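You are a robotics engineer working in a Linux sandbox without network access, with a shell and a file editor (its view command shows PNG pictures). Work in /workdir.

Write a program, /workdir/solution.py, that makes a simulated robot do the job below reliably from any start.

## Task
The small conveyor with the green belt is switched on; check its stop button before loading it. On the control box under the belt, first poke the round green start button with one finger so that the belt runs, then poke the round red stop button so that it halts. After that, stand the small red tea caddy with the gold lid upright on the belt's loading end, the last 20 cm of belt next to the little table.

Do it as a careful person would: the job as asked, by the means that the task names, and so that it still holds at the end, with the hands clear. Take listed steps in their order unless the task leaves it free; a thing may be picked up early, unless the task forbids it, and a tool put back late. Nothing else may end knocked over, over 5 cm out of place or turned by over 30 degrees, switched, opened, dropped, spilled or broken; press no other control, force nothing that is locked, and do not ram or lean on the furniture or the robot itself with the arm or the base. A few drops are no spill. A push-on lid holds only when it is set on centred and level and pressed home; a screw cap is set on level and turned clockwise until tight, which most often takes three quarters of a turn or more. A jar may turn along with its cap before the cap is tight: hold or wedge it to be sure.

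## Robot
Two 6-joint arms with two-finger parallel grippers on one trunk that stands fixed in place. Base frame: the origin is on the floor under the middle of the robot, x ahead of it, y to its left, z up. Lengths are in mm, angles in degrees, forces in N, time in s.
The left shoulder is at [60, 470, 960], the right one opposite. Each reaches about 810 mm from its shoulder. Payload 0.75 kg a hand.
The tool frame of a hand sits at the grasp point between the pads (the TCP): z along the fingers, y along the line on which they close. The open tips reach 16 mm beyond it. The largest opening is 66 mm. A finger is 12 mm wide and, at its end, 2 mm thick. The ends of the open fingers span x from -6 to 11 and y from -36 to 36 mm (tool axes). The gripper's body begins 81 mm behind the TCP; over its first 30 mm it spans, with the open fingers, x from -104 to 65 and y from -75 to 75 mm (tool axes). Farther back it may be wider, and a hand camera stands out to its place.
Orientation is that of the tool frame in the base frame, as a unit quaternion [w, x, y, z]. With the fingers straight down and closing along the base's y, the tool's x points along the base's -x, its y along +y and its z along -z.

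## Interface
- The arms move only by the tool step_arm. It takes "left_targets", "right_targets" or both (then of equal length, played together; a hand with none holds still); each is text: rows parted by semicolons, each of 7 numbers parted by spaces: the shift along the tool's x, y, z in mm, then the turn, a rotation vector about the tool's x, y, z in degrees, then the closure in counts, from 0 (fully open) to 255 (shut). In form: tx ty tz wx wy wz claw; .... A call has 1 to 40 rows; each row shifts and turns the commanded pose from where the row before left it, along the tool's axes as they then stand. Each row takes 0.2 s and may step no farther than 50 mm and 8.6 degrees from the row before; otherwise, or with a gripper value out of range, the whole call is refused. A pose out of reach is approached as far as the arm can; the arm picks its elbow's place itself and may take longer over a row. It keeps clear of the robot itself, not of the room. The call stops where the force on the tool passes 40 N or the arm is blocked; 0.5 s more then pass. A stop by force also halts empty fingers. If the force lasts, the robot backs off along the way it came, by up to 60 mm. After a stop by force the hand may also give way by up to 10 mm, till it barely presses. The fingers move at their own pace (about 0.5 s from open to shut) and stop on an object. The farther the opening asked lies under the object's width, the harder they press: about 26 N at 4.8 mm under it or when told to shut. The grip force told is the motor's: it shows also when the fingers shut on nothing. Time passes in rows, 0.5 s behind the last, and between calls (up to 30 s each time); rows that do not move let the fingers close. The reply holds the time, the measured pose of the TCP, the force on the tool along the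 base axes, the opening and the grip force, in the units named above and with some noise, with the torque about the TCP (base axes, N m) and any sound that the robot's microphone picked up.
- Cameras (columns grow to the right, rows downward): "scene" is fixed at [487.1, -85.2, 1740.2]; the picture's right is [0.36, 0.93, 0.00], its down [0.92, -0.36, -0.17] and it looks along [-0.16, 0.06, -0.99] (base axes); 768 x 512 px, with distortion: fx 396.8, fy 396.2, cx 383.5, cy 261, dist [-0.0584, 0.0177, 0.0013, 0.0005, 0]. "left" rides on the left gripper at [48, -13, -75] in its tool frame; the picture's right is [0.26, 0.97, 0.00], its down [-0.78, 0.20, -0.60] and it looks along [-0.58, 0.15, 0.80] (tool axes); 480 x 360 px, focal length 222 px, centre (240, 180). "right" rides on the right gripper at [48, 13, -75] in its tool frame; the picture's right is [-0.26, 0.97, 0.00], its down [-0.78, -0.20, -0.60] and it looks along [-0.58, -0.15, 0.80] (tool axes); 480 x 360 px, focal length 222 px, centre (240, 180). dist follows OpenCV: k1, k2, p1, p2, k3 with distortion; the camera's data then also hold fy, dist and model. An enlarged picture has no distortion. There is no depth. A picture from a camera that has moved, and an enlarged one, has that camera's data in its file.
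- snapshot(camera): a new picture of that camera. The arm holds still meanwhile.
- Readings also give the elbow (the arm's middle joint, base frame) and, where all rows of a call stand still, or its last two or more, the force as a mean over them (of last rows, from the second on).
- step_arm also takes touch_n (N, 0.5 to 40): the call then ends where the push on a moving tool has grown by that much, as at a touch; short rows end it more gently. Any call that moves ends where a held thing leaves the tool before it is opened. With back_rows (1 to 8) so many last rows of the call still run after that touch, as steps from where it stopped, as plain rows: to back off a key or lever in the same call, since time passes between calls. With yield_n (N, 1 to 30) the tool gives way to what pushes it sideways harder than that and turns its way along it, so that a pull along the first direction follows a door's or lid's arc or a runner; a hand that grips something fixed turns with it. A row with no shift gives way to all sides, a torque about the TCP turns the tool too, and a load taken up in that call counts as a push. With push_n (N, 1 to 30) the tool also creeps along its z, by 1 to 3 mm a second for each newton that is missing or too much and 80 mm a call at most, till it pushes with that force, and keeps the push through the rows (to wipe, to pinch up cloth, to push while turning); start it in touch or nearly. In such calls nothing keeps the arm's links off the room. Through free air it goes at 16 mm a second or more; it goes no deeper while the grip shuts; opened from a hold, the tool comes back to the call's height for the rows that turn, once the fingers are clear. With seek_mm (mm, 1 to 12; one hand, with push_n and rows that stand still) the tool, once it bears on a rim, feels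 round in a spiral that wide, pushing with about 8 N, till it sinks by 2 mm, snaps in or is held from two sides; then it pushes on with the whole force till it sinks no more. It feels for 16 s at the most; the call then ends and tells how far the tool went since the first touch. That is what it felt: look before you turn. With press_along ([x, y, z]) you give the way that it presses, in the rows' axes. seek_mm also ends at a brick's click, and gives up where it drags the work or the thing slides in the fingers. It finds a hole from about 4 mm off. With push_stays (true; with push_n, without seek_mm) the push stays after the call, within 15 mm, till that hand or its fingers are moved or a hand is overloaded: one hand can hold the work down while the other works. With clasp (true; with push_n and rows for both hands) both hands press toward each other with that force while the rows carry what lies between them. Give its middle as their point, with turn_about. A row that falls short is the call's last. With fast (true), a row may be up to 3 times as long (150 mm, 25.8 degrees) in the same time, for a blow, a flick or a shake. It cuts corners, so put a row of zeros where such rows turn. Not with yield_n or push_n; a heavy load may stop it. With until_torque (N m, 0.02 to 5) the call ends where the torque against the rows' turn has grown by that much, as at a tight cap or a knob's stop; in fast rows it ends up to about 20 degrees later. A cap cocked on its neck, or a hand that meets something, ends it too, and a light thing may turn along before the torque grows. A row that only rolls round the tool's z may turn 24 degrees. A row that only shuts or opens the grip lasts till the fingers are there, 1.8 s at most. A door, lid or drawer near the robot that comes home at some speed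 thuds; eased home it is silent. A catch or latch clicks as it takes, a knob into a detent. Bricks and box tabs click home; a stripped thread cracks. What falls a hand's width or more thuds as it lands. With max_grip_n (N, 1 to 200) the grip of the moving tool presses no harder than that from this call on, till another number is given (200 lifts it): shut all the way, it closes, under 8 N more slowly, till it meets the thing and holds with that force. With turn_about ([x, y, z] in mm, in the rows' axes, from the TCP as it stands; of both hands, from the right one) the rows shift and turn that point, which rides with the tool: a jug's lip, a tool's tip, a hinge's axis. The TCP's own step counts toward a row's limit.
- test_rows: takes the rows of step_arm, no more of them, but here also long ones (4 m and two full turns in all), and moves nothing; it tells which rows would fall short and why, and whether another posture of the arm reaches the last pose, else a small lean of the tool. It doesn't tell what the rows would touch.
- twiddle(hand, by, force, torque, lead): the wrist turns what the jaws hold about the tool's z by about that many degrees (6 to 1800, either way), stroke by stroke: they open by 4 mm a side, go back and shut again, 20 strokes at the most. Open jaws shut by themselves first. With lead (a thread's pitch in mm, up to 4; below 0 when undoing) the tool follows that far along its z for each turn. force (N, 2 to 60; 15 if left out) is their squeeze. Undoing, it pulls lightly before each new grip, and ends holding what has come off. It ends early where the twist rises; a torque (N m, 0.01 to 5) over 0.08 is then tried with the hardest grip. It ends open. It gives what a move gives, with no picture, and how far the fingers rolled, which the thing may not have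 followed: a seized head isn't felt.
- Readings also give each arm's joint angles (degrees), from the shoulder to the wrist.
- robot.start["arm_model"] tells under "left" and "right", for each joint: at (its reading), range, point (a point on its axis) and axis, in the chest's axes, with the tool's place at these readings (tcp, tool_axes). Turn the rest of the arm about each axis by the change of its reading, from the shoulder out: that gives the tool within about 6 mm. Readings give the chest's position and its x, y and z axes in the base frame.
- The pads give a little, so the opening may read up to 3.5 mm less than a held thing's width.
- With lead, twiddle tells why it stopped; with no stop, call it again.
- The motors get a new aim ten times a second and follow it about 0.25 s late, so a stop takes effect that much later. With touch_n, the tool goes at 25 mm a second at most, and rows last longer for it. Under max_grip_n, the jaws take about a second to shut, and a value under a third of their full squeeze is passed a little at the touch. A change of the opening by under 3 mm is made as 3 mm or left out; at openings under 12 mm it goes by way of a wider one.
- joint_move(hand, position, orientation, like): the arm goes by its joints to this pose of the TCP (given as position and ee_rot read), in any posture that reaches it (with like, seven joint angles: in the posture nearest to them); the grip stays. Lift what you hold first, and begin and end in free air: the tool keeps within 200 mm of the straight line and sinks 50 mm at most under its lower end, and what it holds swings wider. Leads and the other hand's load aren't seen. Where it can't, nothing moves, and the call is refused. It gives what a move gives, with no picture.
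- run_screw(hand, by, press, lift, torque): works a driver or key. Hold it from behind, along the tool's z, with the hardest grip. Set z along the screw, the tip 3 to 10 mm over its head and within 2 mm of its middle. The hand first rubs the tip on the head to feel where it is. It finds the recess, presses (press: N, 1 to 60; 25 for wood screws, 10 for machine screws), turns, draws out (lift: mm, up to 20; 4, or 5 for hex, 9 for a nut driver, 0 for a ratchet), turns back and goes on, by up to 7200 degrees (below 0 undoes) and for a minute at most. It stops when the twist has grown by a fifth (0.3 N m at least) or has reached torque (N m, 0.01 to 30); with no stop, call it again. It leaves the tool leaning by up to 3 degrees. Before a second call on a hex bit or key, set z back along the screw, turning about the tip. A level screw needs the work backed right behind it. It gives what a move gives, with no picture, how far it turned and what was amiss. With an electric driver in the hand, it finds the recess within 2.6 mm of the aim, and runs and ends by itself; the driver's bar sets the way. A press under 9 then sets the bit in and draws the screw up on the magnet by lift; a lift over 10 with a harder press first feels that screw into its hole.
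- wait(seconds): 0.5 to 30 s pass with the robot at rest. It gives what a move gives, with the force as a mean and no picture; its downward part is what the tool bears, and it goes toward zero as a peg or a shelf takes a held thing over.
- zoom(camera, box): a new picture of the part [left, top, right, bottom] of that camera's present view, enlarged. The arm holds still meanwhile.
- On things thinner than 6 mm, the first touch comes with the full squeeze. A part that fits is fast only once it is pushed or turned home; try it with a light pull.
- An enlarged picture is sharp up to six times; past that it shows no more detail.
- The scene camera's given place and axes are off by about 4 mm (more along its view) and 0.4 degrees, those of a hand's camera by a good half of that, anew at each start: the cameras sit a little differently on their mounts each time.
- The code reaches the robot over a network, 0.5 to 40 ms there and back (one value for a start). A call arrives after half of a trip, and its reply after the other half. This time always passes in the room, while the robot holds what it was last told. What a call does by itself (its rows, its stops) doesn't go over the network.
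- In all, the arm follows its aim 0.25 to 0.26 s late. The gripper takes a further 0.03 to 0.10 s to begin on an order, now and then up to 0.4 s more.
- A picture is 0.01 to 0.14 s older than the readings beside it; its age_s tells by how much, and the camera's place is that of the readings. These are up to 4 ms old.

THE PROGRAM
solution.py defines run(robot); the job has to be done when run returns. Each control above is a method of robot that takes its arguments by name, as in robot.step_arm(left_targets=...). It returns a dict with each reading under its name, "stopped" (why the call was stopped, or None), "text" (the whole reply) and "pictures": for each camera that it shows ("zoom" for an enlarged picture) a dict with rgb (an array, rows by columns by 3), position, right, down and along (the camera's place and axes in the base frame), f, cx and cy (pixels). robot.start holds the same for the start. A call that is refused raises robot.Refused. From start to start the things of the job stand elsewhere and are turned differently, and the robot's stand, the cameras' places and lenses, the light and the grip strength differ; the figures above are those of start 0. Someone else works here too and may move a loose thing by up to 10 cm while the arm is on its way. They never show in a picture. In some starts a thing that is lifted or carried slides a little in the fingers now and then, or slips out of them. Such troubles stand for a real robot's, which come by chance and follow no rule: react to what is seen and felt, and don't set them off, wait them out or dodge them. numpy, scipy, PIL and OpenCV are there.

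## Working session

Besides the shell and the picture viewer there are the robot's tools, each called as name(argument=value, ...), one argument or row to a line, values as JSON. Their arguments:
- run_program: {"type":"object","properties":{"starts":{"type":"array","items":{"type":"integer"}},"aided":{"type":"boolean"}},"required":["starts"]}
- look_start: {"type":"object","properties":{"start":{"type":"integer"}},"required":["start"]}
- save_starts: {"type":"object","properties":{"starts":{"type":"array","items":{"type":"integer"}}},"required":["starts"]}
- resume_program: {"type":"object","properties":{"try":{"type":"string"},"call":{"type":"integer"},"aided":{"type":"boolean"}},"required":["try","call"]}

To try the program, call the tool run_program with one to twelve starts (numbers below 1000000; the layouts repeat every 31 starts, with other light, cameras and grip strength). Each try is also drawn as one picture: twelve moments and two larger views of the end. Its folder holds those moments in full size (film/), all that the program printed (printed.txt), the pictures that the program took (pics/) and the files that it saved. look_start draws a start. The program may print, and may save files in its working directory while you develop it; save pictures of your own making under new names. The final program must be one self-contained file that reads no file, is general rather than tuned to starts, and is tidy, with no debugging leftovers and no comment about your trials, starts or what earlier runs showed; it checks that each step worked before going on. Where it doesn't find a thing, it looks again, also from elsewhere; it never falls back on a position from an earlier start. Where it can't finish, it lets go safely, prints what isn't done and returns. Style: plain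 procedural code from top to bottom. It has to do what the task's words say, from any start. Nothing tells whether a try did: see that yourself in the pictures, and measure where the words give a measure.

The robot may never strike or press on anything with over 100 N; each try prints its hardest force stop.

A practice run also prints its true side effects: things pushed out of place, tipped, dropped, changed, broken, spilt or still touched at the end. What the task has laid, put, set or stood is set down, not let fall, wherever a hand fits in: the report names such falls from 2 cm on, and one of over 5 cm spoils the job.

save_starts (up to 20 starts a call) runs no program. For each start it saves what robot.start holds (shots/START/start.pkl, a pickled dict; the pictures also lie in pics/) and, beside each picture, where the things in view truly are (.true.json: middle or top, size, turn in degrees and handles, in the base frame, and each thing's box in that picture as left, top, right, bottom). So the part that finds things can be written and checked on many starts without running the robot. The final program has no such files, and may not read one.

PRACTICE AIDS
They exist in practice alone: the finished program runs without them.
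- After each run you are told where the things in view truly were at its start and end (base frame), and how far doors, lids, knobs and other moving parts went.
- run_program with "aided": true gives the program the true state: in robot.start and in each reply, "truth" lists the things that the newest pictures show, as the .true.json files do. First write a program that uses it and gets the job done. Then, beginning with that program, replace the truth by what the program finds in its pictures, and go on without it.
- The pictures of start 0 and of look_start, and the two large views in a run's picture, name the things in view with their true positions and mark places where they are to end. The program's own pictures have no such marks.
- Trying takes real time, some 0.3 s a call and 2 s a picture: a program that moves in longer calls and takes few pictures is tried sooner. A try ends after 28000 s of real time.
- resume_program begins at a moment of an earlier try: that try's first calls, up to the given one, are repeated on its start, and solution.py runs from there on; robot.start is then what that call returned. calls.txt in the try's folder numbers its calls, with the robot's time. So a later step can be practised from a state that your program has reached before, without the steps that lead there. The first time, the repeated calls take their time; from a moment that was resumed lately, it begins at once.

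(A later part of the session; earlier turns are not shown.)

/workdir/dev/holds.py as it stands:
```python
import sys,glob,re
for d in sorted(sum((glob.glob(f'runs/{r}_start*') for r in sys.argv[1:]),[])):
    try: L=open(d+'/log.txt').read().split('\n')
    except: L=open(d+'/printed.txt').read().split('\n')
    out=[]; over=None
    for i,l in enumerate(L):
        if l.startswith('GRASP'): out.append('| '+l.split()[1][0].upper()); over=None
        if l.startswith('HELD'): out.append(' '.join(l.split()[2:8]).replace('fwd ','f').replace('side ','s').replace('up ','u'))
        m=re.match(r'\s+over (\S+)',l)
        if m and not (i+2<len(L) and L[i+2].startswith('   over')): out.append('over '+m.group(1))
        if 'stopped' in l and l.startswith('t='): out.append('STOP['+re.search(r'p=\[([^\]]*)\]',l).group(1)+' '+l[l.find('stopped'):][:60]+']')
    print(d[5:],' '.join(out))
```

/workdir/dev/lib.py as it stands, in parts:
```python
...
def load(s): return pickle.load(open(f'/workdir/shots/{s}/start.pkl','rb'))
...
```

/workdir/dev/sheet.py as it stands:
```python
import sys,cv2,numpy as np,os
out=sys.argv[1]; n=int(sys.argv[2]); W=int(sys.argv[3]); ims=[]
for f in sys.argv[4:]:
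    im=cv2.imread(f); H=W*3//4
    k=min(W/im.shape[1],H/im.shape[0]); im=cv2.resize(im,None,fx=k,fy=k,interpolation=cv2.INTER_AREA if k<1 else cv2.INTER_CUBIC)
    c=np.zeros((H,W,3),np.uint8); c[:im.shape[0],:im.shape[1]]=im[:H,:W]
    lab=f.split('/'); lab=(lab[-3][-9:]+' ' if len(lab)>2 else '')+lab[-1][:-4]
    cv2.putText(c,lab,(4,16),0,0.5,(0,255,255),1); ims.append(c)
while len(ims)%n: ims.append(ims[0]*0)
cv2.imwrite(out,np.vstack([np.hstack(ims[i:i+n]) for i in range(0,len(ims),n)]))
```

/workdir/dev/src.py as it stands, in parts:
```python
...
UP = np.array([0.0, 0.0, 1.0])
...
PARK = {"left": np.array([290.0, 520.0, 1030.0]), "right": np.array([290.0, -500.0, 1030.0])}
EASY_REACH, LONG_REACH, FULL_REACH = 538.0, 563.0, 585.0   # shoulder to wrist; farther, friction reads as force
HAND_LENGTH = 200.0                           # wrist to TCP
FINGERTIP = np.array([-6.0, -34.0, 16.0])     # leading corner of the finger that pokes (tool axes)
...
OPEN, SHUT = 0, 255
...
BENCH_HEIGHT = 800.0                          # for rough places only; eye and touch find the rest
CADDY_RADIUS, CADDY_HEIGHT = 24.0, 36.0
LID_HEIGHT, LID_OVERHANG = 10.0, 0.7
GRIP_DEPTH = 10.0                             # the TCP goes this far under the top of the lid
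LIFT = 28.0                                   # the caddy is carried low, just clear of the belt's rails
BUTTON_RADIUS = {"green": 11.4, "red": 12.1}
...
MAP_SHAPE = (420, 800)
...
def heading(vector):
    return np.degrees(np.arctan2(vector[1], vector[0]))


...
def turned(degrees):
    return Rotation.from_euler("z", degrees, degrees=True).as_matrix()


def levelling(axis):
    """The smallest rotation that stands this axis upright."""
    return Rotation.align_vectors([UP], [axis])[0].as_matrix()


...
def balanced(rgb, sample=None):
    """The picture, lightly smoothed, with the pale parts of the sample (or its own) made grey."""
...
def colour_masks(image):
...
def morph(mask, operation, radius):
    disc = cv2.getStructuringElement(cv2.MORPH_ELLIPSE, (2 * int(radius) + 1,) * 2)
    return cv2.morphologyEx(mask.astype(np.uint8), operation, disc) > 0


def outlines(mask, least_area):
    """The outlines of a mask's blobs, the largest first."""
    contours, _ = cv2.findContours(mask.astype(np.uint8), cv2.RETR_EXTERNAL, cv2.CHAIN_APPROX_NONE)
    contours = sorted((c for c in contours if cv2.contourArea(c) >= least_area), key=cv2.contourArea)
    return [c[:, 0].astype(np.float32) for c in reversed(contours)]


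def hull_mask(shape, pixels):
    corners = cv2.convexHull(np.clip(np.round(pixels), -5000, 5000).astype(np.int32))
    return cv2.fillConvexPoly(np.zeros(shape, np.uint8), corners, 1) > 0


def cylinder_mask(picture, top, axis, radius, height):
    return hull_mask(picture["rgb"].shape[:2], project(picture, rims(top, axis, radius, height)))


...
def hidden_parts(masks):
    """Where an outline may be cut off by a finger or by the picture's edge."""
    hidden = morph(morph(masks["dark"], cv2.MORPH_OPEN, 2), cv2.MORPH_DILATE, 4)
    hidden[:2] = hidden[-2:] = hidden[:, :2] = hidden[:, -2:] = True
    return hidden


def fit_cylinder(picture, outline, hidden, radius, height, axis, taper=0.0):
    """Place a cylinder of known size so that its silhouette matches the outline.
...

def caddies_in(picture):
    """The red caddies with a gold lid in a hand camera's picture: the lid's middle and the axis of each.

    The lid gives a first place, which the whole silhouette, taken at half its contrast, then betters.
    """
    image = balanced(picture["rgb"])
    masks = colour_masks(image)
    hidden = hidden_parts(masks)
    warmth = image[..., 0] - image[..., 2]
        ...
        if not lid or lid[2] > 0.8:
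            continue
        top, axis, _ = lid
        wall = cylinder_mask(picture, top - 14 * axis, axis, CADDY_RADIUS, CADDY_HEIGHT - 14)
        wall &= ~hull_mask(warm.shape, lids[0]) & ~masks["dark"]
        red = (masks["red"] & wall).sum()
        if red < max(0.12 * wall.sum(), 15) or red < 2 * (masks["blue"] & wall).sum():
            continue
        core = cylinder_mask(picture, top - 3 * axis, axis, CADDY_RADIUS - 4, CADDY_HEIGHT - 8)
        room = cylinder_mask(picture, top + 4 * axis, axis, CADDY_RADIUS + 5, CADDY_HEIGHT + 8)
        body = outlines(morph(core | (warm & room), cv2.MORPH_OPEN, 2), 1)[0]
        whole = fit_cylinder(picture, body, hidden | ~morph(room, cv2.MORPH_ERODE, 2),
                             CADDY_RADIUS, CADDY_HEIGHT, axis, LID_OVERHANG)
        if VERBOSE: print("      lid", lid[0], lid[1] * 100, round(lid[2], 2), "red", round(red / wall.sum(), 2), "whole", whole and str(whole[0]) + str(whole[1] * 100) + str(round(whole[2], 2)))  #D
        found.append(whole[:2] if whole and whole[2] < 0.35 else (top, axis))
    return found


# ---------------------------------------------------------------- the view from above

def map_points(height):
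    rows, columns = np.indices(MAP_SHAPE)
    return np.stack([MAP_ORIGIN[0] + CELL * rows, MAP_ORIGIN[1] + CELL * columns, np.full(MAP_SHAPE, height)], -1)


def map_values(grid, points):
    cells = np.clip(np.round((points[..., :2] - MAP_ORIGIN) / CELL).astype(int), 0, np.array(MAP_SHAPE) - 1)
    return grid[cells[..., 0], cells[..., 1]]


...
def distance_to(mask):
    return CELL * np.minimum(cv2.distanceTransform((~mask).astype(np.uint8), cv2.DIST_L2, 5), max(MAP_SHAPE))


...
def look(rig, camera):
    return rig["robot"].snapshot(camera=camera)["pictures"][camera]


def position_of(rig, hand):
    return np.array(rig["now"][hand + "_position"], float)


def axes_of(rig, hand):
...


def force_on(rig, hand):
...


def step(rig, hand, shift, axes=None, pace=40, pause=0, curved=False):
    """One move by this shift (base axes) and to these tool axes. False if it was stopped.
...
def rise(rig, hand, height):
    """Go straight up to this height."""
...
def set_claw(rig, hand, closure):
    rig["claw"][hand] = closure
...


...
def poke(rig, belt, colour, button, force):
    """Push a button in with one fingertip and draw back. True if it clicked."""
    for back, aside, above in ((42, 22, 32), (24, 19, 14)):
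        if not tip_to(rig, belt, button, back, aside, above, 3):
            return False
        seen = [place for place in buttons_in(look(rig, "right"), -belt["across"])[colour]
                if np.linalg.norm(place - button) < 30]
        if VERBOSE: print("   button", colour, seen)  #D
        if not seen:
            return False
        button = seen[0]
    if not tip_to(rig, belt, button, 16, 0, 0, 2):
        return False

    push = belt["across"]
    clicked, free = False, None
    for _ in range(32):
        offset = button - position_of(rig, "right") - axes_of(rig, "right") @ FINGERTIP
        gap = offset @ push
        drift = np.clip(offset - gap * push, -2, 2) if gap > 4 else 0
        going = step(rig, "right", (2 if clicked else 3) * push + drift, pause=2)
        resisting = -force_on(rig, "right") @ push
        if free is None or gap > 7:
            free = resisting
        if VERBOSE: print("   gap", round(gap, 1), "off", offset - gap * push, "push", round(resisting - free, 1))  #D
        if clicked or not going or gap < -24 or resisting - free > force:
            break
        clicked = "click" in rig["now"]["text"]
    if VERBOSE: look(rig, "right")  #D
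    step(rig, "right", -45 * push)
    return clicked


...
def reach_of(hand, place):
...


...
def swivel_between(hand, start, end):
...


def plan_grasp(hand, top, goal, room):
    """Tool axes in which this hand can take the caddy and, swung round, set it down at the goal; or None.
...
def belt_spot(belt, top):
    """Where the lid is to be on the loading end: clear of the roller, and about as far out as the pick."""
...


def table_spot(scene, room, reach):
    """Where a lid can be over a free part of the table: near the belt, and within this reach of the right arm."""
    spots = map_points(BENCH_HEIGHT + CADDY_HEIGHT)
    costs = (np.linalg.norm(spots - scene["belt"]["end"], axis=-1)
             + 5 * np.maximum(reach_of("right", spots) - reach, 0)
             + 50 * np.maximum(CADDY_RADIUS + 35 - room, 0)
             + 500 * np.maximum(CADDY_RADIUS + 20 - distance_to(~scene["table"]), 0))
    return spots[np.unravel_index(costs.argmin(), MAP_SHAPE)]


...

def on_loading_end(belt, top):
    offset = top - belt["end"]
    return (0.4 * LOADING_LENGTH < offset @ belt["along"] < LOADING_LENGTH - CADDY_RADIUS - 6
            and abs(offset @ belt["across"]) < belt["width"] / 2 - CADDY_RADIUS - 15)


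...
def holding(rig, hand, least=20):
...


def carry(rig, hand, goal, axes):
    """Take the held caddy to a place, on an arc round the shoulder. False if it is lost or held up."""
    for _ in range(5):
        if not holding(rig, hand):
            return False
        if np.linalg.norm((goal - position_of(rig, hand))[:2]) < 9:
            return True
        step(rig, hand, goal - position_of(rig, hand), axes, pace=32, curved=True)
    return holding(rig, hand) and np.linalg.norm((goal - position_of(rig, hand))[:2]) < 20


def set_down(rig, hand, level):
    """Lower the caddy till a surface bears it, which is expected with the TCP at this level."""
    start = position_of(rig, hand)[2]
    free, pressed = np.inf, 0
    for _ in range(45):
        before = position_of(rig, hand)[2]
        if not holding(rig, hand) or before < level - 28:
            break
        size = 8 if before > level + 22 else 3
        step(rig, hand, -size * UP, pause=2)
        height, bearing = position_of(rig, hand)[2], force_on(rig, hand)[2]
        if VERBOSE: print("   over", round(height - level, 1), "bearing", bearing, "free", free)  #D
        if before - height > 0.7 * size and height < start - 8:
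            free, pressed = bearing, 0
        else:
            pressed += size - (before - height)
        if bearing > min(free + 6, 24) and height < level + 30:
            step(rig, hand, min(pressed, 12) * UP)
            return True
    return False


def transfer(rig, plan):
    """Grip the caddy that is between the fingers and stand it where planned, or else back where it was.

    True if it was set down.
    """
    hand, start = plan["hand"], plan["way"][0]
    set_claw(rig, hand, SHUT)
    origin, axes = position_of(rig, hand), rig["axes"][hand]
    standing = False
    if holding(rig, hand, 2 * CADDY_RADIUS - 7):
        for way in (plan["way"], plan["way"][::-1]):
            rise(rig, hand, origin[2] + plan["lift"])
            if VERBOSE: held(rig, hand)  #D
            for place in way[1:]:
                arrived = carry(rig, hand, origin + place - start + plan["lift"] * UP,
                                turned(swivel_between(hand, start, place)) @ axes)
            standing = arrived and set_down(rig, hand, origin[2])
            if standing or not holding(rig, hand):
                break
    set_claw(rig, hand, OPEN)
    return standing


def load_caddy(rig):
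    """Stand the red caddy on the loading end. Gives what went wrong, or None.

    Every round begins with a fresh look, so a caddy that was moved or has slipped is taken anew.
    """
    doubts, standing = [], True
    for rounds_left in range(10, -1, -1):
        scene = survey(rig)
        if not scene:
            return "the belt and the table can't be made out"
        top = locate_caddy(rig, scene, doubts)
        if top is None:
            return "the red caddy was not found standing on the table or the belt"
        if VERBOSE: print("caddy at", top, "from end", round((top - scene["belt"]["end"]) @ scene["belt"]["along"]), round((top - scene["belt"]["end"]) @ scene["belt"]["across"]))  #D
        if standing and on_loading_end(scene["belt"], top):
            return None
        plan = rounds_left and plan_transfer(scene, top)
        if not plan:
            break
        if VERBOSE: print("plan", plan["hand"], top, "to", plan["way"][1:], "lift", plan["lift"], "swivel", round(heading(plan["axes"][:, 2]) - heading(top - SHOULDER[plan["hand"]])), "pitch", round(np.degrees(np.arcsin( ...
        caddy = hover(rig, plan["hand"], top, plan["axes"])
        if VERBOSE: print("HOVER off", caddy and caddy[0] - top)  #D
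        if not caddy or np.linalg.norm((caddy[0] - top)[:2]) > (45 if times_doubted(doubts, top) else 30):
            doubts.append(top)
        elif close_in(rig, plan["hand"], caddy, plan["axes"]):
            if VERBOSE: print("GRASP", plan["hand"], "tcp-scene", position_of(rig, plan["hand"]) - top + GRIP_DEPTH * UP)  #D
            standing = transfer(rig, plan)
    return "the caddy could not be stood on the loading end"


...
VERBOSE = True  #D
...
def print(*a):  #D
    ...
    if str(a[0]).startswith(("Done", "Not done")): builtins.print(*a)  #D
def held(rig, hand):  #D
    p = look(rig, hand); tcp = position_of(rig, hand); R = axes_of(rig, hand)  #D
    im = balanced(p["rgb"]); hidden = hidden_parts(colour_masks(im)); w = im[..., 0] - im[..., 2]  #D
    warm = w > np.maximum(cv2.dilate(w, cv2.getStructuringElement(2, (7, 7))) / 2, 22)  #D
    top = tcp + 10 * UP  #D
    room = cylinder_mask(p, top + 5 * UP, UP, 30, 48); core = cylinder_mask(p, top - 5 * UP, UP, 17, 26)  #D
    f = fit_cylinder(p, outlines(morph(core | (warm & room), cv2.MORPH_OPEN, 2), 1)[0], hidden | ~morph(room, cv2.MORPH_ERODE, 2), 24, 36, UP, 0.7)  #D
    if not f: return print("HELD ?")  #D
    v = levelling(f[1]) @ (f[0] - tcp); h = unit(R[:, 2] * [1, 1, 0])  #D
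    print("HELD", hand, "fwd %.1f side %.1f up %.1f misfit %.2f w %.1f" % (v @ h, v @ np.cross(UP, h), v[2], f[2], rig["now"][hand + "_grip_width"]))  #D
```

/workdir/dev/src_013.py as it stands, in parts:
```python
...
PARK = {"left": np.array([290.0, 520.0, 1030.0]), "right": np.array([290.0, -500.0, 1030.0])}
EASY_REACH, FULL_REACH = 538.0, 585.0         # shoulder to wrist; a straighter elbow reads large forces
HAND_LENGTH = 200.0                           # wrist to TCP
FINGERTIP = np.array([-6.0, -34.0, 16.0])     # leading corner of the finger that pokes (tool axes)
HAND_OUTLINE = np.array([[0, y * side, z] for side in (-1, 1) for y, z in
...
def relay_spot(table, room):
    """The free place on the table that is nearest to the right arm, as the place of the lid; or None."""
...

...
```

View /tmp/s.png

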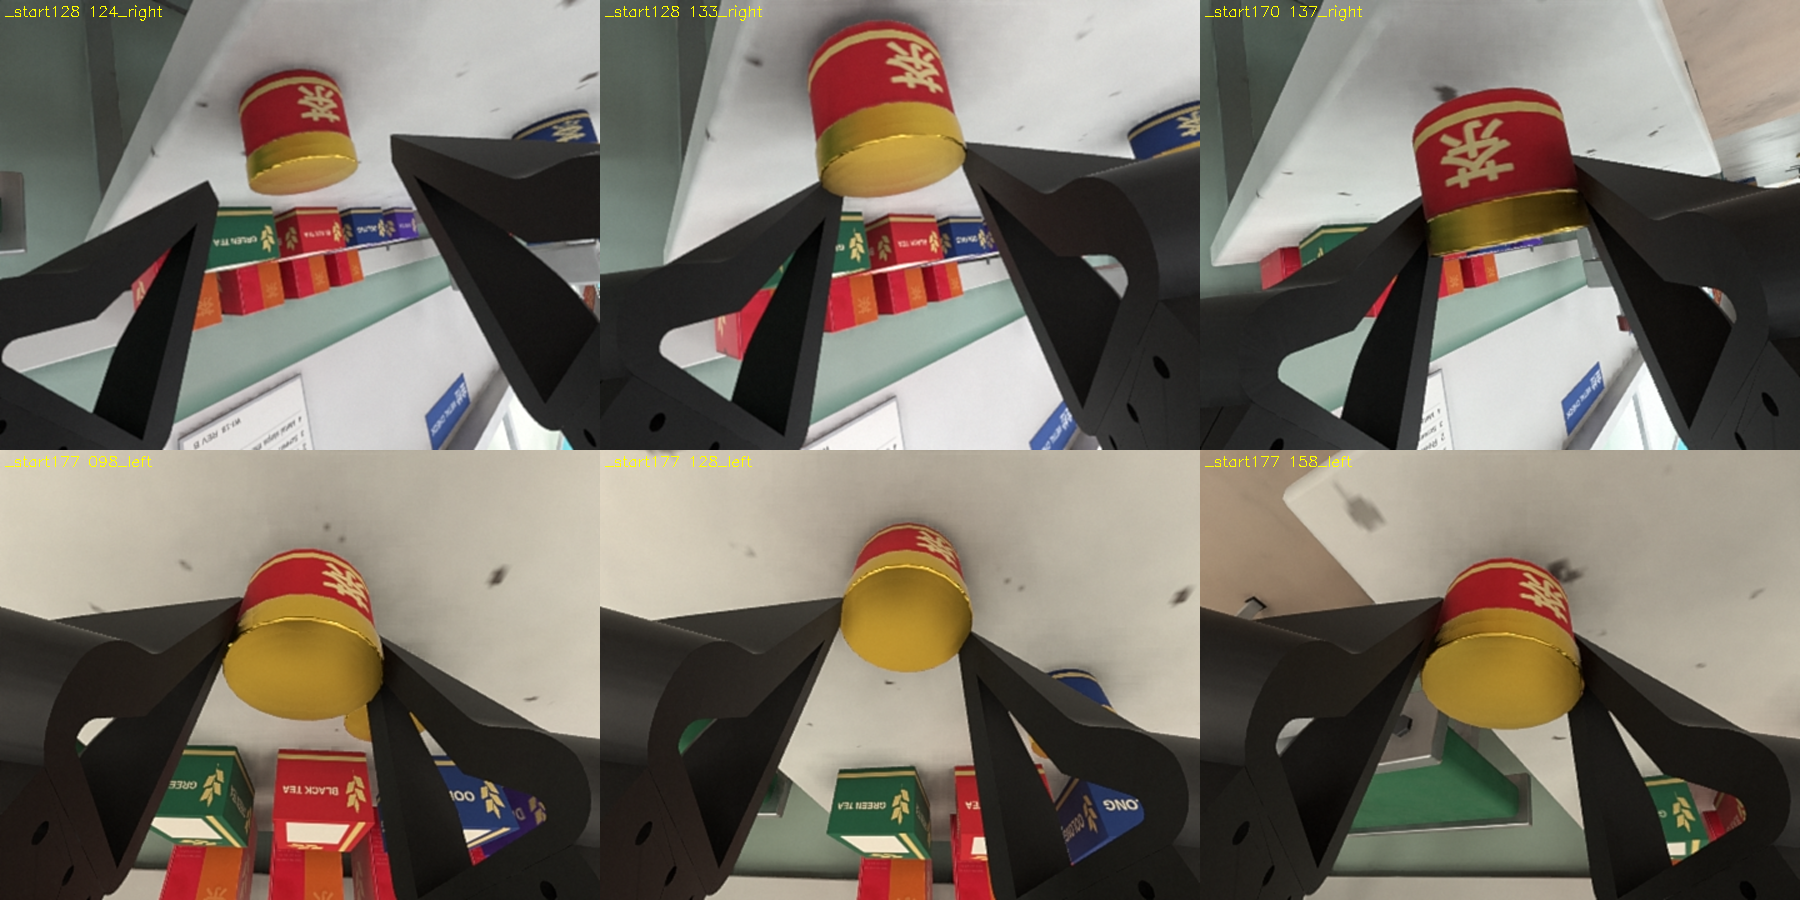

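```bash
cd /workdir && python3 - <<'EOF'
p='dev/src.py'; s=open(p).read()
def rep(a,b):
    global s
    assert s.count(a)==1,(a,s.count(a)); s=s.replace(a,b)
def between(a,b,new):
    global s
    i=s.index(a); j=s.index(b,i) if b else len(s); s=s[:i]+new+s[j:]
rep("""EASY_REACH, LONG_REACH, FULL_REACH = 538.0, 563.0, 585.0   # shoulder to wrist; farther, friction reads as force
""","""EASY_REACH, FULL_REACH = 538.0, 585.0         # shoulder to wrist; a straighter elbow reads large forces
HANDY_REACH = 680.0                           # shoulder to caddy, level, where the hands pass it on
""")
rep("LIFT = 28.0 ","LIFT = 32.0 ")
between("def caddies_in(","# ---------------------------------------------------------------- the view from above",'''def fit_caddy(picture, image, hidden, top, axis):
    """Better a caddy's rough place by its whole silhouette, taken at half its contrast.

    Gives the lid's middle and the axis; None if there is no caddy within some millimetres of that place.
    """
    warmth = image[..., 0] - image[..., 2]
    warm = warmth > np.maximum(cv2.dilate(warmth, cv2.getStructuringElement(cv2.MORPH_ELLIPSE, (7, 7))) / 2, 22)
    core = cylinder_mask(picture, top - 4 * axis, axis, CADDY_RADIUS - 6, CADDY_HEIGHT - 10)
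    room = cylinder_mask(picture, top + 5 * axis, axis, CADDY_RADIUS + 6, CADDY_HEIGHT + 11)
    bodies = outlines(morph(core | (warm & room), cv2.MORPH_OPEN, 2), 1)
    fit = bodies and fit_cylinder(picture, bodies[0], hidden | ~morph(room, cv2.MORPH_ERODE, 2),
                                  CADDY_RADIUS, CADDY_HEIGHT, axis, LID_OVERHANG)
    if VERBOSE: print("      whole", fit and str(fit[0]) + str(fit[1] * 100) + str(round(fit[2], 2)))  #D
    return fit[:2] if fit and fit[2] < 0.35 else None


def caddies_in(picture):
    """The red caddies with a gold lid in a hand camera's picture: the lid's middle and the axis of each."""
    image = balanced(picture["rgb"])
    masks = colour_masks(image)
    hidden = hidden_parts(masks)
    found = []
    for blob in outlines(morph(masks["gold"], cv2.MORPH_OPEN, 2), 250)[:6]:
        filled = cv2.fillPoly(np.zeros(hidden.shape, np.uint8), [blob.astype(np.int32)], 1)
        lids = outlines(morph(filled, cv2.MORPH_OPEN, 0.15 * np.sqrt(filled.sum())), 200)
        lid = lids and fit_cylinder(picture, lids[0], hidden, CADDY_RADIUS, LID_HEIGHT, UP)
        if not lid or lid[2] > 0.8:
            continue
        top, axis, _ = lid
        wall = cylinder_mask(picture, top - 14 * axis, axis, CADDY_RADIUS, CADDY_HEIGHT - 14)
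        wall &= ~hull_mask(hidden.shape, lids[0]) & ~masks["dark"]
        red = (masks["red"] & wall).sum()
        if red >= max(0.12 * wall.sum(), 2 * (masks["blue"] & wall).sum(), 15):
            found.append(fit_caddy(picture, image, hidden, top, axis) or (top, axis))
    return found


''')
between("    clicked, free = False, None\n",'    if VERBOSE: look(rig, "right")','''    clicked, further, free = False, 0, None
    for _ in range(32):
        offset = button - position_of(rig, "right") - axes_of(rig, "right") @ FINGERTIP
        gap = offset @ push
        drift = np.clip(offset - gap * push, -2, 2) if gap > 4 and not clicked else 0
        going = step(rig, "right", (2 if clicked else 3) * push + drift, pause=2)
        further += clicked
        clicked = clicked or "click" in rig["now"]["text"]
        resisting = -force_on(rig, "right") @ push
        if free is None or gap > 7:
            free = resisting
        if VERBOSE: print("   gap", round(gap, 1), "off", offset - gap * push, "push", round(resisting - free, 1))  #D
        if further == 2 or not going or gap < -24 or resisting - free > force:
            break
''')
rep('"""Push a button in with one fingertip and draw back. True if it clicked."""',
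    '"""Push a button home with one fingertip, a little past its click, and draw back. True if it clicked."""')
between("def table_spot(","def on_loading_end(",'''def relay_spot(scene, room):
    """Where the lid is to be when the hands pass the caddy on: on a free part of the table, near the belt."""
    spots = map_points(BENCH_HEIGHT + CADDY_HEIGHT)
    costs = (np.linalg.norm(spots - scene["belt"]["end"], axis=-1)
             + 5 * np.maximum(reach_of("right", spots) - HANDY_REACH, 0)
             + 50 * np.maximum(CADDY_RADIUS + 35 - room, 0)
             + 500 * np.maximum(CADDY_RADIUS + 20 - distance_to(~scene["table"]), 0))
    return spots[np.unravel_index(costs.argmin(), MAP_SHAPE)]


def plan_transfer(scene, top):
    """The next move of the caddy: onto the belt if the right hand can get it, else to that hand's side."""
    camera = scene["picture"]["position"]
    image = camera + (top - camera) * (camera[2] - BENCH_HEIGHT) / (camera[2] - top[2])
    own = [np.linalg.norm(map_points(place[2]) - place, axis=-1) < CADDY_RADIUS + 14 for place in (top, image)]
    room = distance_to(scene["things"] & ~own[0] & ~own[1])
    goals = {"right": belt_spot(scene["belt"], top), "left": relay_spot(scene, room)}
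    handy = reach_of("right", top) < reach_of("right", goals["left"]) + 25
    for hand in ("right", "left") if handy else ("left", "right"):
        axes = plan_grasp(hand, top, goals[hand], room)
        if axes is not None:
            clearances = map_values(room, np.linspace(top, goals[hand], 40))
            crowded = clearances.min() < min(clearances[0] - 4, CADDY_RADIUS + 35)
            return {"hand": hand, "axes": axes, "top": top, "goal": goals[hand],
                    "lift": CADDY_HEIGHT + 16 if crowded else LIFT}
    return None


''')
between("def carry(","def set_down(",'''def seated(rig, hand):
    """Whether the hand's camera shows the lifted caddy upright and still deep between the fingers."""
    picture = look(rig, hand)
    image = balanced(picture["rgb"])
    here = position_of(rig, hand)
    caddy = fit_caddy(picture, image, hidden_parts(colour_masks(image)), here + GRIP_DEPTH * UP, UP)
    if VERBOSE: print("HELD", hand, caddy and "fwd %.1f side %.1f up %.1f axis %.3f" % (*((levelling(caddy[1]) @ (caddy[0] - here)) @ turned(heading(axes_of(rig, hand)[:, 2]))), caddy[1][2]))  #D
    return bool(caddy) and caddy[1][2] > 0.96 and (caddy[0] - here) @ caddy[1] > GRIP_DEPTH - 5


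def carry(rig, hand, goal, axes):
    """Take the held caddy over a place, on an arc round the shoulder. False if it is lost or held up.

    The height is left alone: friction makes the hand ride high at times, but never lower than it was lifted.
    """
    for _ in range(5):
        shift = (goal - position_of(rig, hand)) * [1, 1, 0]
        if not holding(rig, hand) or np.linalg.norm(shift) < 9:
            break
        step(rig, hand, shift, axes, pace=32, curved=True)
    return holding(rig, hand) and np.linalg.norm((goal - position_of(rig, hand))[:2]) < 20


''')
between("def transfer(","def load_caddy(",'''def transfer(rig, plan):
    """Grip the caddy that is between the fingers and stand it where planned. True if it was set down.

    It goes back where it stood if it slides in the lift or can't be set down at the goal.
    """
    hand, top = plan["hand"], plan["top"]
    set_claw(rig, hand, SHUT)
    origin, axes = position_of(rig, hand), rig["axes"][hand]
    standing = False
    if holding(rig, hand, 2 * CADDY_RADIUS - 7):
        rise(rig, hand, origin[2] + plan["lift"])
        for place in (plan["goal"], top) if seated(rig, hand) else (top,):
            rise(rig, hand, origin[2] + plan["lift"])
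            standing = (carry(rig, hand, origin + place - top, turned(swivel_between(hand, top, place)) @ axes)
                        and set_down(rig, hand, origin[2]))
            if standing or not holding(rig, hand):
                break
    set_claw(rig, hand, OPEN)
    return standing


''')
rep("for rounds_left in range(10, -1, -1):","for rounds_left in range(14, -1, -1):")
rep('''"to", plan["way"][1:],''','''"to", plan["goal"],''')
between("def held(rig, hand):  #D",None,"")
open(p,'w').write(s)
EOF
cat > dev/t_seat.py <<'EOF'
import sys,glob,re,numpy as np,os
sys.path.insert(0,'dev')
import src as S, lib
last=['']
def pr(*a):
    if a[0]=='HELD': last[0]=str(a[2])
    else: last.append(a[1])
S.print=pr
CAM={'left':(np.array([48,-13,-75.]),np.array([[.26,.97,0],[-.78,.2,-.6],[-.58,.15,.8]])),'right':(np.array([48,13,-75.]),np.array([[-.26,.97,0],[-.78,-.2,-.6],[-.58,-.15,.8]]))}
from scipy.spatial.transform import Rotation
res=[]
for d in sorted(glob.glob('runs/01[234]_start*')):
    files=sorted(f for f in glob.glob(d+'/pics/*.png'))
    L=[l for l in open(d+'/log.txt')]
    helds=[(L[i-1],l) for i,l in enumerate(L) if l.startswith('HELD')]
    cands=[f for f in files if re.search('(left|right).png',f) and int(os.path.basename(f)[:3])>60]
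    for prev,h in helds:
        pos=np.array(re.search(r'p=\[([^\]]*)\]',prev).group(1).split(),float); hand={'l':'left','r':'right'}[prev.split()[1]]
        best=None
        for f in cands:
            if hand not in os.path.basename(f): continue
            import json
            j=json.load(open(f[:-4]+'.json'))
            A=np.array([j['right'],j['down'],j['along']]); R=Rotation.align_vectors(A,CAM[hand][1])[0].as_matrix()
            tcp=np.array(j['position'])-R@CAM[hand][0]; e=np.linalg.norm(tcp-pos)
            if best is None or e<best[0]: best=(e,f,R)
        e,f,R=best; p=lib.pic(f); x,y,z,w=Rotation.from_matrix(R).as_quat()
        rig={'now':{hand+'_position':pos,hand+'_ee_rot':[w,x,y,z]}}
        S.look=lambda rig,c:p
        ok=S.seated(rig,hand)
        res.append((ok,d[5:],os.path.basename(f),round(e,1),last[0],str(last[-1]).split(']')[-1],re.search(r'w=(\S+)',prev).group(1)))
for r in res:
    if not r[0]: print(r)
good=[r for r in res if r[0]]
print(len(good),'up',sorted(float(r[4].split()[5]) for r in good)[:6],'axis',sorted(float(r[4].split()[7]) for r in good)[:4],'misfit',sorted(float(r[5]) for r in good)[-5:])
EOF
python3 dev/t_seat.py
```

```text
(False, '012_start7', '088_left.png', np.float64(0.7), 'None', '0.73', '46.4')
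(False, '012_start81', '188_right.png', np.float64(0.8), 'None', 'None', '0.0')
(False, '013_start128', '131_right.png', np.float64(0.6), 'None', 'None', '0.0')
(False, '014_start128', '133_right.png', np.float64(0.7), 'None', 'None', '45.5')
(False, '014_start177', '128_left.png', np.float64(0.4), 'None', '1.44', '45.4')
61 up [8.4, 9.3, 9.8, 10.0, 10.1, 10.1] axis [0.993, 0.994, 0.995, 0.995] misfit [0.17, 0.18, 0.18, 0.26, 0.27]
```

```bash
cd /workdir && grep HELD runs/012_start7/log.txt; grep -h HELD runs/01[234]*/log.txt | awk '{print $10}' | sort -n | tail -6 | tr '\n' ' '; python3 dev/sheet.py /tmp/s.png 1 800 runs/012_start7/pics/088_left.png
```

```text
HELD left fwd -1.2 side 2.5 up 11.8 misfit 0.73 w 46.4
HELD left fwd -1.6 side 1.3 up 11.1 misfit 0.18 w 46.4
HELD right fwd -2.4 side -1.4 up 11.2 misfit 0.09 w 46.4
0.18 0.18 0.26 0.27 0.73 1.51 
```

View /tmp/s.png

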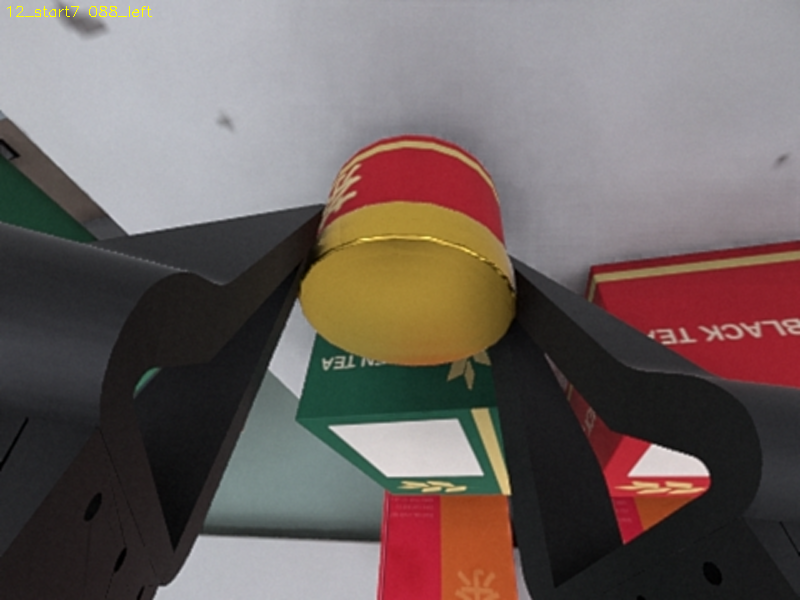

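```bash
cd /workdir && python3 - <<'EOF'
p='dev/src.py'; s=open(p).read()
def rep(a,b):
    global s
    assert s.count(a)==1,(a,s.count(a)); s=s.replace(a,b)
def between(a,b,new):
    global s
    i=s.index(a); j=s.index(b,i) if b else len(s); s=s[:i]+new+s[j:]
rep("top - 4 * axis, axis, CADDY_RADIUS - 6, CADDY_HEIGHT - 10)","top - 3 * axis, axis, CADDY_RADIUS - 4, CADDY_HEIGHT - 8)")
rep("top + 5 * axis, axis, CADDY_RADIUS + 6, CADDY_HEIGHT + 11)","top + 4 * axis, axis, CADDY_RADIUS + 5, CADDY_HEIGHT + 8)")
between("def seated(","def carry(",'''def lift(rig, hand, height):
    """Lift the gripped caddy. False if its red wall has shifted in the hand's camera, as it does in a slide."""
    picture = look(rig, hand)
    wall = cylinder_mask(picture, position_of(rig, hand) - 4 * UP, UP, CADDY_RADIUS + 3, CADDY_HEIGHT - 8)
    wall &= colour_masks(balanced(picture["rgb"]))["red"]
    rise(rig, hand, height)
    kept = wall & colour_masks(balanced(look(rig, hand)["rgb"]))["red"]
    if VERBOSE: print("HELD", hand, "kept %.2f of %d" % (kept.sum() / max(wall.sum(), 1), wall.sum()))  #D
    return kept.sum() >= 0.6 * wall.sum()


''')
rep('''        rise(rig, hand, origin[2] + plan["lift"])
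        for place in (plan["goal"], top) if seated(rig, hand) else (top,):
''','''        firm = lift(rig, hand, origin[2] + plan["lift"])
        for place in (plan["goal"], top) if firm else (top,):
''')
open(p,'w').write(s)
EOF
cp dev/src.py solution.py; sed -i "s/.replace('fwd ','f')/.replace('kept ','k')/" dev/holds.py
```

```text
(no output)
```

run_program(
  starts=[128,177,170,172,186,187,189,193,196,205],
)

```text
start 128: the program ran to its end; ended at 139 s after 149 calls; force stops 0; side effects: none; picture: runs/015_start128/film.png
truly, at the start (base frame, mm): date coder start button middle [418.0, -200.0, 708.0], slid to -0.0 (shut 0.0, open 5.0); date coder stop button middle [418.0, -250.0, 708.0], slid to -0.0 (shut 0.0, open 5.0); small tea caddy middle [418.0, 198.0, 818.0], turned -126.0 degrees; date coder infeed top [620.0, -170.0, 800.0], turned -90.0 degrees; small tea caddy middle [387.0, 300.0, 818.0], turned 90.0 degrees; date coder power switch middle [413.0, -130.0, 700.0], turned to 90.0 degrees (shut 0.0, open 90.0); packed tea box middle [680.0, 160.0, 830.0], turned -177.0 degrees; ink cartridge middle [430.0, -710.0, 832.0], turned -90.0 degrees; packed tea box middle [680.0, 275.0, 830.0], turned -180.0 degrees
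truly, at the end (base frame, mm): date coder start button middle [418.0, -200.0, 708.0], slid to -0.0 (shut 0.0, open 5.0); date coder stop button middle [418.0, -250.0, 708.0], slid to -0.0 (shut 0.0, open 5.0); small tea caddy middle [636.0, -139.0, 818.0], turned -164.0 degrees; date coder infeed top [620.0, -170.0, 800.0], turned -90.0 degrees; ink cartridge middle [430.0, -710.0, 832.0], turned -90.0 degrees; small tea caddy middle [387.0, 300.0, 818.0], turned 90.0 degrees; packed tea box middle [680.0, 505.0, 830.0], turned 177.0 degrees
truly, parts that move: date coder start button slides from 0 (shut) to 5 (open) mm: -0 at the start, -0 to 5 on the way, -0 at the end; date coder stop button slides from 0 (shut) to 5 (open) mm: -0 at the start, -0 to 5 on the way, -0 at the end; date coder power switch turns from 0 (shut) to 90 (open) degrees: 90 at the start, 90 to 90 on the way, 90 at the end
Done: the belt ran and stopped, and the red caddy stands on its loading end.

start 177: the program ran to its end; ended at 151 s after 163 calls; force stops 0; side effects: none; picture: runs/015_start177/film.png
truly, at the start (base frame, mm): date coder start button middle [468.0, -150.0, 708.0], slid to -0.0 (shut 0.0, open 5.0); date coder stop button middle [468.0, -200.0, 708.0], slid to -0.0 (shut 0.0, open 5.0); small tea caddy middle [550.0, 264.0, 818.0], turned 171.0 degrees; date coder infeed top [670.0, -120.0, 800.0], turned -90.0 degrees; date coder power switch middle [463.0, -80.0, 700.0], turned to 90.0 degrees (shut 0.0, open 90.0); ink cartridge middle [480.0, -660.0, 832.0], turned -90.0 degrees
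truly, at the end (base frame, mm): date coder start button middle [468.0, -150.0, 708.0], slid to -0.0 (shut 0.0, open 5.0); date coder stop button middle [468.0, -200.0, 708.0], slid to -0.0 (shut 0.0, open 5.0); small tea caddy middle [640.0, -91.0, 818.0], turned 120.0 degrees; date coder infeed top [670.0, -120.0, 800.0], turned -90.0 degrees; ink cartridge middle [480.0, -660.0, 832.0], turned -90.0 degrees; small tea caddy middle [562.0, 350.0, 818.0], turned 90.0 degrees
truly, parts that move: date coder start button slides from 0 (shut) to 5 (open) mm: -0 at the start, -0 to 5 on the way, -0 at the end; date coder stop button slides from 0 (shut) to 5 (open) mm: -0 at the start, -0 to 5 on the way, -0 at the end; date coder power switch turns from 0 (shut) to 90 (open) degrees: 90 at the start, 90 to 90 on the way, 90 at the end
Done: the belt ran and stopped, and the red caddy stands on its loading end.

start 170: the program ran to its end; ended at 132 s after 145 calls; force stops 0; side effects: none; picture: runs/015_start170/film.png
truly, at the start (base frame, mm): date coder start button middle [468.0, -150.0, 708.0], slid to -0.0 (shut 0.0, open 5.0); date coder stop button middle [468.0, -200.0, 708.0], slid to -0.0 (shut 0.0, open 5.0); small tea caddy middle [374.0, 173.0, 818.0], turned -86.0 degrees; date coder infeed top [670.0, -120.0, 800.0], turned -90.0 degrees; date coder power switch middle [463.0, -80.0, 700.0], turned to 90.0 degrees (shut 0.0, open 90.0); small tea caddy middle [490.0, 385.0, 818.0], turned 90.0 degrees; packed tea box middle [730.0, 210.0, 830.0], turned -177.0 degrees; ink cartridge middle [480.0, -660.0, 832.0], turned -90.0 degrees
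truly, at the end (base frame, mm): date coder start button middle [468.0, -150.0, 708.0], slid to -0.0 (shut 0.0, open 5.0); date coder stop button middle [468.0, -200.0, 708.0], slid to -0.0 (shut 0.0, open 5.0); small tea caddy middle [631.0, -88.0, 818.0], turned -114.0 degrees; date coder infeed top [670.0, -120.0, 800.0], turned -90.0 degrees; ink cartridge middle [480.0, -660.0, 832.0], turned -90.0 degrees; small tea caddy middle [490.0, 385.0, 818.0], turned 90.0 degrees
truly, parts that move: date coder start button slides from 0 (shut) to 5 (open) mm: -0 at the start, -0 to 5 on the way, -0 at the end; date coder stop button slides from 0 (shut) to 5 (open) mm: -0 at the start, -0 to 5 on the way, -0 at the end; date coder power switch turns from 0 (shut) to 90 (open) degrees: 90 at the start, 90 to 90 on the way, 90 at the end
Done: the belt ran and stopped, and the red caddy stands on its loading end.

start 172: the program ran to its end; ended at 155 s after 169 calls; force stops 0; side effects: none; picture: runs/015_start172/film.png
truly, at the start (base frame, mm): date coder start button middle [468.0, -150.0, 708.0], slid to -0.0 (shut 0.0, open 5.0); date coder stop button middle [468.0, -200.0, 708.0], slid to -0.0 (shut 0.0, open 5.0); small tea caddy middle [566.0, 399.0, 818.0], turned -82.0 degrees; date coder infeed top [670.0, -120.0, 800.0], turned -90.0 degrees; date coder power switch middle [463.0, -80.0, 700.0], turned to 90.0 degrees (shut 0.0, open 90.0)
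truly, at the end (base frame, mm): date coder start button middle [468.0, -150.0, 708.0], slid to -0.0 (shut 0.0, open 5.0); date coder stop button middle [468.0, -200.0, 708.0], slid to -0.0 (shut 0.0, open 5.0); small tea caddy middle [641.0, -85.0, 818.0], turned -139.0 degrees; date coder infeed top [670.0, -120.0, 800.0], turned -90.0 degrees; small tea caddy middle [490.0, 523.0, 818.0], turned 90.0 degrees; ink cartridge middle [480.0, -660.0, 832.0], turned -90.0 degrees
truly, parts that move: date coder start button slides from 0 (shut) to 5 (open) mm: -0 at the start, -0 to 5 on the way, -0 at the end; date coder stop button slides from 0 (shut) to 5 (open) mm: -0 at the start, -0 to 5 on the way, -0 at the end; date coder power switch turns from 0 (shut) to 90 (open) degrees: 90 at the start, 90 to 90 on the way, 90 at the end
Done: the belt ran and stopped, and the red caddy stands on its loading end.

start 186: the program ran to its end; ended at 152 s after 162 calls; force stops 0; side effects: none; picture: runs/015_start186/film.png
truly, at the start (base frame, mm): date coder start button middle [418.0, -150.0, 708.0], slid to -0.0 (shut 0.0, open 5.0); date coder stop button middle [418.0, -200.0, 708.0], slid to -0.0 (shut 0.0, open 5.0); small tea caddy middle [381.0, 247.0, 818.0], turned 142.0 degrees; date coder infeed top [620.0, -120.0, 800.0], turned -90.0 degrees; date coder power switch middle [413.0, -80.0, 700.0], turned to 90.0 degrees (shut 0.0, open 90.0); packed tea box middle [680.0, 210.0, 830.0], turned -177.0 degrees; small tea caddy middle [440.0, 457.0, 818.0], turned 90.0 degrees; packed tea box middle [680.0, 325.0, 830.0], turned -180.0 degrees
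truly, at the end (base frame, mm): date coder start button middle [418.0, -150.0, 708.0], slid to -0.0 (shut 0.0, open 5.0); date coder stop button middle [418.0, -200.0, 708.0], slid to -0.0 (shut 0.0, open 5.0); small tea caddy middle [632.0, -82.0, 818.0], turned 102.0 degrees; date coder infeed top [620.0, -120.0, 800.0], turned -90.0 degrees; small tea caddy middle [440.0, 457.0, 818.0], turned 90.0 degrees; ink cartridge middle [430.0, -660.0, 832.0], turned -90.0 degrees; packed tea box middle [680.0, 555.0, 830.0], turned 177.0 degrees; packed tea box middle [680.0, 440.0, 830.0], turned -177.0 degrees
truly, parts that move: date coder start button slides from 0 (shut) to 5 (open) mm: -0 at the start, -0 to 5 on the way, -0 at the end; date coder stop button slides from 0 (shut) to 5 (open) mm: -0 at the start, -0 to 5 on the way, -0 at the end; date coder power switch turns from 0 (shut) to 90 (open) degrees: 90 at the start, 90 to 90 on the way, 90 at the end
Done: the belt ran and stopped, and the red caddy stands on its loading end.

start 187: the program ran to its end; ended at 154 s after 161 calls; force stops 0; side effects: none; picture: runs/015_start187/film.png
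truly, at the start (base frame, mm): date coder start button middle [418.0, -150.0, 708.0], slid to -0.0 (shut 0.0, open 5.0); date coder stop button middle [418.0, -200.0, 708.0], slid to -0.0 (shut 0.0, open 5.0); small tea caddy middle [343.0, 179.0, 818.0], turned -6.0 degrees; date coder infeed top [620.0, -120.0, 800.0], turned -90.0 degrees; date coder power switch middle [413.0, -80.0, 700.0], turned to 90.0 degrees (shut 0.0, open 90.0); small tea caddy middle [347.0, 350.0, 818.0], turned 90.0 degrees; packed tea box middle [680.0, 210.0, 830.0], turned -177.0 degrees
truly, at the end (base frame, mm): date coder start button middle [418.0, -150.0, 708.0], slid to -0.0 (shut 0.0, open 5.0); date coder stop button middle [418.0, -200.0, 708.0], slid to -0.0 (shut 0.0, open 5.0); small tea caddy middle [632.0, -90.0, 818.0], turned -43.0 degrees; date coder infeed top [620.0, -120.0, 800.0], turned -90.0 degrees; small tea caddy middle [347.0, 350.0, 818.0], turned 90.0 degrees; ink cartridge middle [430.0, -660.0, 832.0], turned -90.0 degrees
truly, parts that move: date coder start button slides from 0 (shut) to 5 (open) mm: -0 at the start, -0 to 5 on the way, -0 at the end; date coder stop button slides from 0 (shut) to 5 (open) mm: -0 at the start, -0 to 5 on the way, -0 at the end; date coder power switch turns from 0 (shut) to 90 (open) degrees: 90 at the start, 90 to 90 on the way, 90 at the end
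Done: the belt ran and stopped, and the red caddy stands on its loading end.

start 189: the program ran to its end; ended at 141 s after 148 calls; force stops 0; side effects: none; picture: runs/015_start189/film.png
truly, at the start (base frame, mm): date coder start button middle [419.0, -200.0, 708.0], slid to -0.0 (shut 0.0, open 5.0); date coder stop button middle [419.0, -250.0, 708.0], slid to -0.0 (shut 0.0, open 5.0); small tea caddy middle [563.0, 253.0, 818.0], turned -50.0 degrees; date coder infeed top [620.0, -170.0, 800.0], turned -90.0 degrees; date coder power switch middle [413.0, -130.0, 700.0], turned to 90.0 degrees (shut 0.0, open 90.0); packed tea box middle [680.0, 160.0, 830.0], turned -177.0 degrees; small tea caddy middle [440.0, 395.0, 818.0], turned 90.0 degrees; packed tea box middle [680.0, 275.0, 830.0], turned -180.0 degrees
truly, at the end (base frame, mm): date coder start button middle [419.0, -200.0, 708.0], slid to -0.0 (shut 0.0, open 5.0); date coder stop button middle [419.0, -250.0, 708.0], slid to -0.0 (shut 0.0, open 5.0); small tea caddy middle [639.0, -137.0, 818.0], turned -100.0 degrees; date coder infeed top [620.0, -170.0, 800.0], turned -90.0 degrees; small tea caddy middle [440.0, 395.0, 818.0], turned 90.0 degrees; ink cartridge middle [430.0, -710.0, 832.0], turned -90.0 degrees; packed tea box middle [680.0, 505.0, 830.0], turned 177.0 degrees
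truly, parts that move: date coder start button slides from 0 (shut) to 5 (open) mm: -0 at the start, -0 to 5 on the way, -0 at the end; date coder stop button slides from 0 (shut) to 5 (open) mm: -0 at the start, -0 to 5 on the way, -0 at the end; date coder power switch turns from 0 (shut) to 90 (open) degrees: 90 at the start, 90 to 90 on the way, 90 at the end
Done: the belt ran and stopped, and the red caddy stands on its loading end.

start 193: the program ran to its end; ended at 146 s after 150 calls; force stops 0; side effects: none; picture: runs/015_start193/film.png
truly, at the start (base frame, mm): date coder start button middle [418.0, -200.0, 708.0], slid to -0.0 (shut 0.0, open 5.0); date coder stop button middle [418.0, -250.0, 708.0], slid to -0.0 (shut 0.0, open 5.0); small tea caddy middle [565.0, 171.0, 818.0], turned -114.0 degrees; date coder infeed top [620.0, -170.0, 800.0], turned -90.0 degrees; date coder power switch middle [413.0, -130.0, 700.0], turned to 90.0 degrees (shut 0.0, open 90.0); small tea caddy middle [491.0, 300.0, 818.0], turned 90.0 degrees
truly, at the end (base frame, mm): date coder start button middle [418.0, -200.0, 708.0], slid to -0.0 (shut 0.0, open 5.0); date coder stop button middle [418.0, -250.0, 708.0], slid to -0.0 (shut 0.0, open 5.0); small tea caddy middle [643.0, -140.0, 818.0], turned -153.0 degrees; date coder infeed top [620.0, -170.0, 800.0], turned -90.0 degrees; ink cartridge middle [430.0, -710.0, 832.0], turned -90.0 degrees; small tea caddy middle [491.0, 300.0, 818.0], turned 90.0 degrees; packed tea box middle [680.0, 505.0, 830.0], turned 177.0 degrees
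truly, parts that move: date coder start button slides from 0 (shut) to 5 (open) mm: -0 at the start, -0 to 5 on the way, -0 at the end; date coder stop button slides from 0 (shut) to 5 (open) mm: -0 at the start, -0 to 5 on the way, -0 at the end; date coder power switch turns from 0 (shut) to 90 (open) degrees: 90 at the start, 90 to 90 on the way, 90 at the end
Done: the belt ran and stopped, and the red caddy stands on its loading end.

start 196: the program ran to its end; ended at 109 s after 112 calls; force stops 0; side effects: none; picture: runs/015_start196/film.png
truly, at the start (base frame, mm): date coder start button middle [418.0, -200.0, 708.0], slid to -0.0 (shut 0.0, open 5.0); date coder stop button middle [418.0, -250.0, 708.0], slid to -0.0 (shut 0.0, open 5.0); small tea caddy middle [394.0, 112.0, 818.0], turned 173.0 degrees; date coder infeed top [620.0, -170.0, 800.0], turned -90.0 degrees; date coder power switch middle [413.0, -130.0, 700.0], turned to 90.0 degrees (shut 0.0, open 90.0); small tea caddy middle [344.0, 300.0, 818.0], turned 90.0 degrees; ink cartridge middle [430.0, -710.0, 832.0], turned -90.0 degrees; packed tea box middle [680.0, 160.0, 830.0], turned -177.0 degrees; packed tea box middle [680.0, 275.0, 830.0], turned -180.0 degrees
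truly, at the end (base frame, mm): date coder start button middle [418.0, -200.0, 708.0], slid to -0.0 (shut 0.0, open 5.0); date coder stop button middle [418.0, -250.0, 708.0], slid to -0.0 (shut 0.0, open 5.0); small tea caddy middle [623.0, -132.0, 818.0], turned 137.0 degrees; date coder infeed top [620.0, -170.0, 800.0], turned -90.0 degrees; small tea caddy middle [344.0, 300.0, 818.0], turned 90.0 degrees; packed tea box middle [680.0, 505.0, 830.0], turned 177.0 degrees
truly, parts that move: date coder start button slides from 0 (shut) to 5 (open) mm: -0 at the start, -0 to 5 on the way, -0 at the end; date coder stop button slides from 0 (shut) to 5 (open) mm: -0 at the start, -0 to 5 on the way, -0 at the end; date coder power switch turns from 0 (shut) to 90 (open) degrees: 90 at the start, 90 to 90 on the way, 90 at the end
Done: the belt ran and stopped, and the red caddy stands on its loading end.

start 205: the program ran to its end; ended at 189 s after 199 calls; force stops 0; side effects: none; picture: runs/015_start205/film.png
truly, at the start (base frame, mm): date coder start button middle [468.0, -150.0, 708.0], slid to -0.0 (shut 0.0, open 5.0); date coder stop button middle [468.0, -200.0, 708.0], slid to -0.0 (shut 0.0, open 5.0); small tea caddy middle [366.0, 261.0, 818.0], turned 62.0 degrees; date coder infeed top [670.0, -120.0, 800.0], turned -90.0 degrees; date coder power switch middle [463.0, -80.0, 700.0], turned to 90.0 degrees (shut 0.0, open 90.0); small tea caddy middle [382.0, 350.0, 818.0], turned 90.0 degrees; packed tea box middle [730.0, 210.0, 830.0], turned -177.0 degrees
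truly, at the end (base frame, mm): date coder start button middle [468.0, -150.0, 708.0], slid to -0.0 (shut 0.0, open 5.0); date coder stop button middle [468.0, -200.0, 708.0], slid to -0.0 (shut 0.0, open 5.0); small tea caddy middle [641.0, -81.0, 818.0], turned 23.0 degrees; date coder infeed top [670.0, -120.0, 800.0], turned -90.0 degrees; small tea caddy middle [382.0, 350.0, 818.0], turned 90.0 degrees; ink cartridge middle [480.0, -660.0, 832.0], turned -90.0 degrees
truly, parts that move: date coder start button slides from 0 (shut) to 5 (open) mm: -0 at the start, -0 to 5 on the way, -0 at the end; date coder stop button slides from 0 (shut) to 5 (open) mm: -0 at the start, -0 to 5 on the way, -0 at the end; date coder power switch turns from 0 (shut) to 90 (open) degrees: 90 at the start, 90 to 90 on the way, 90 at the end
Done: the belt ran and stopped, and the red caddy stands on its loading end.
```

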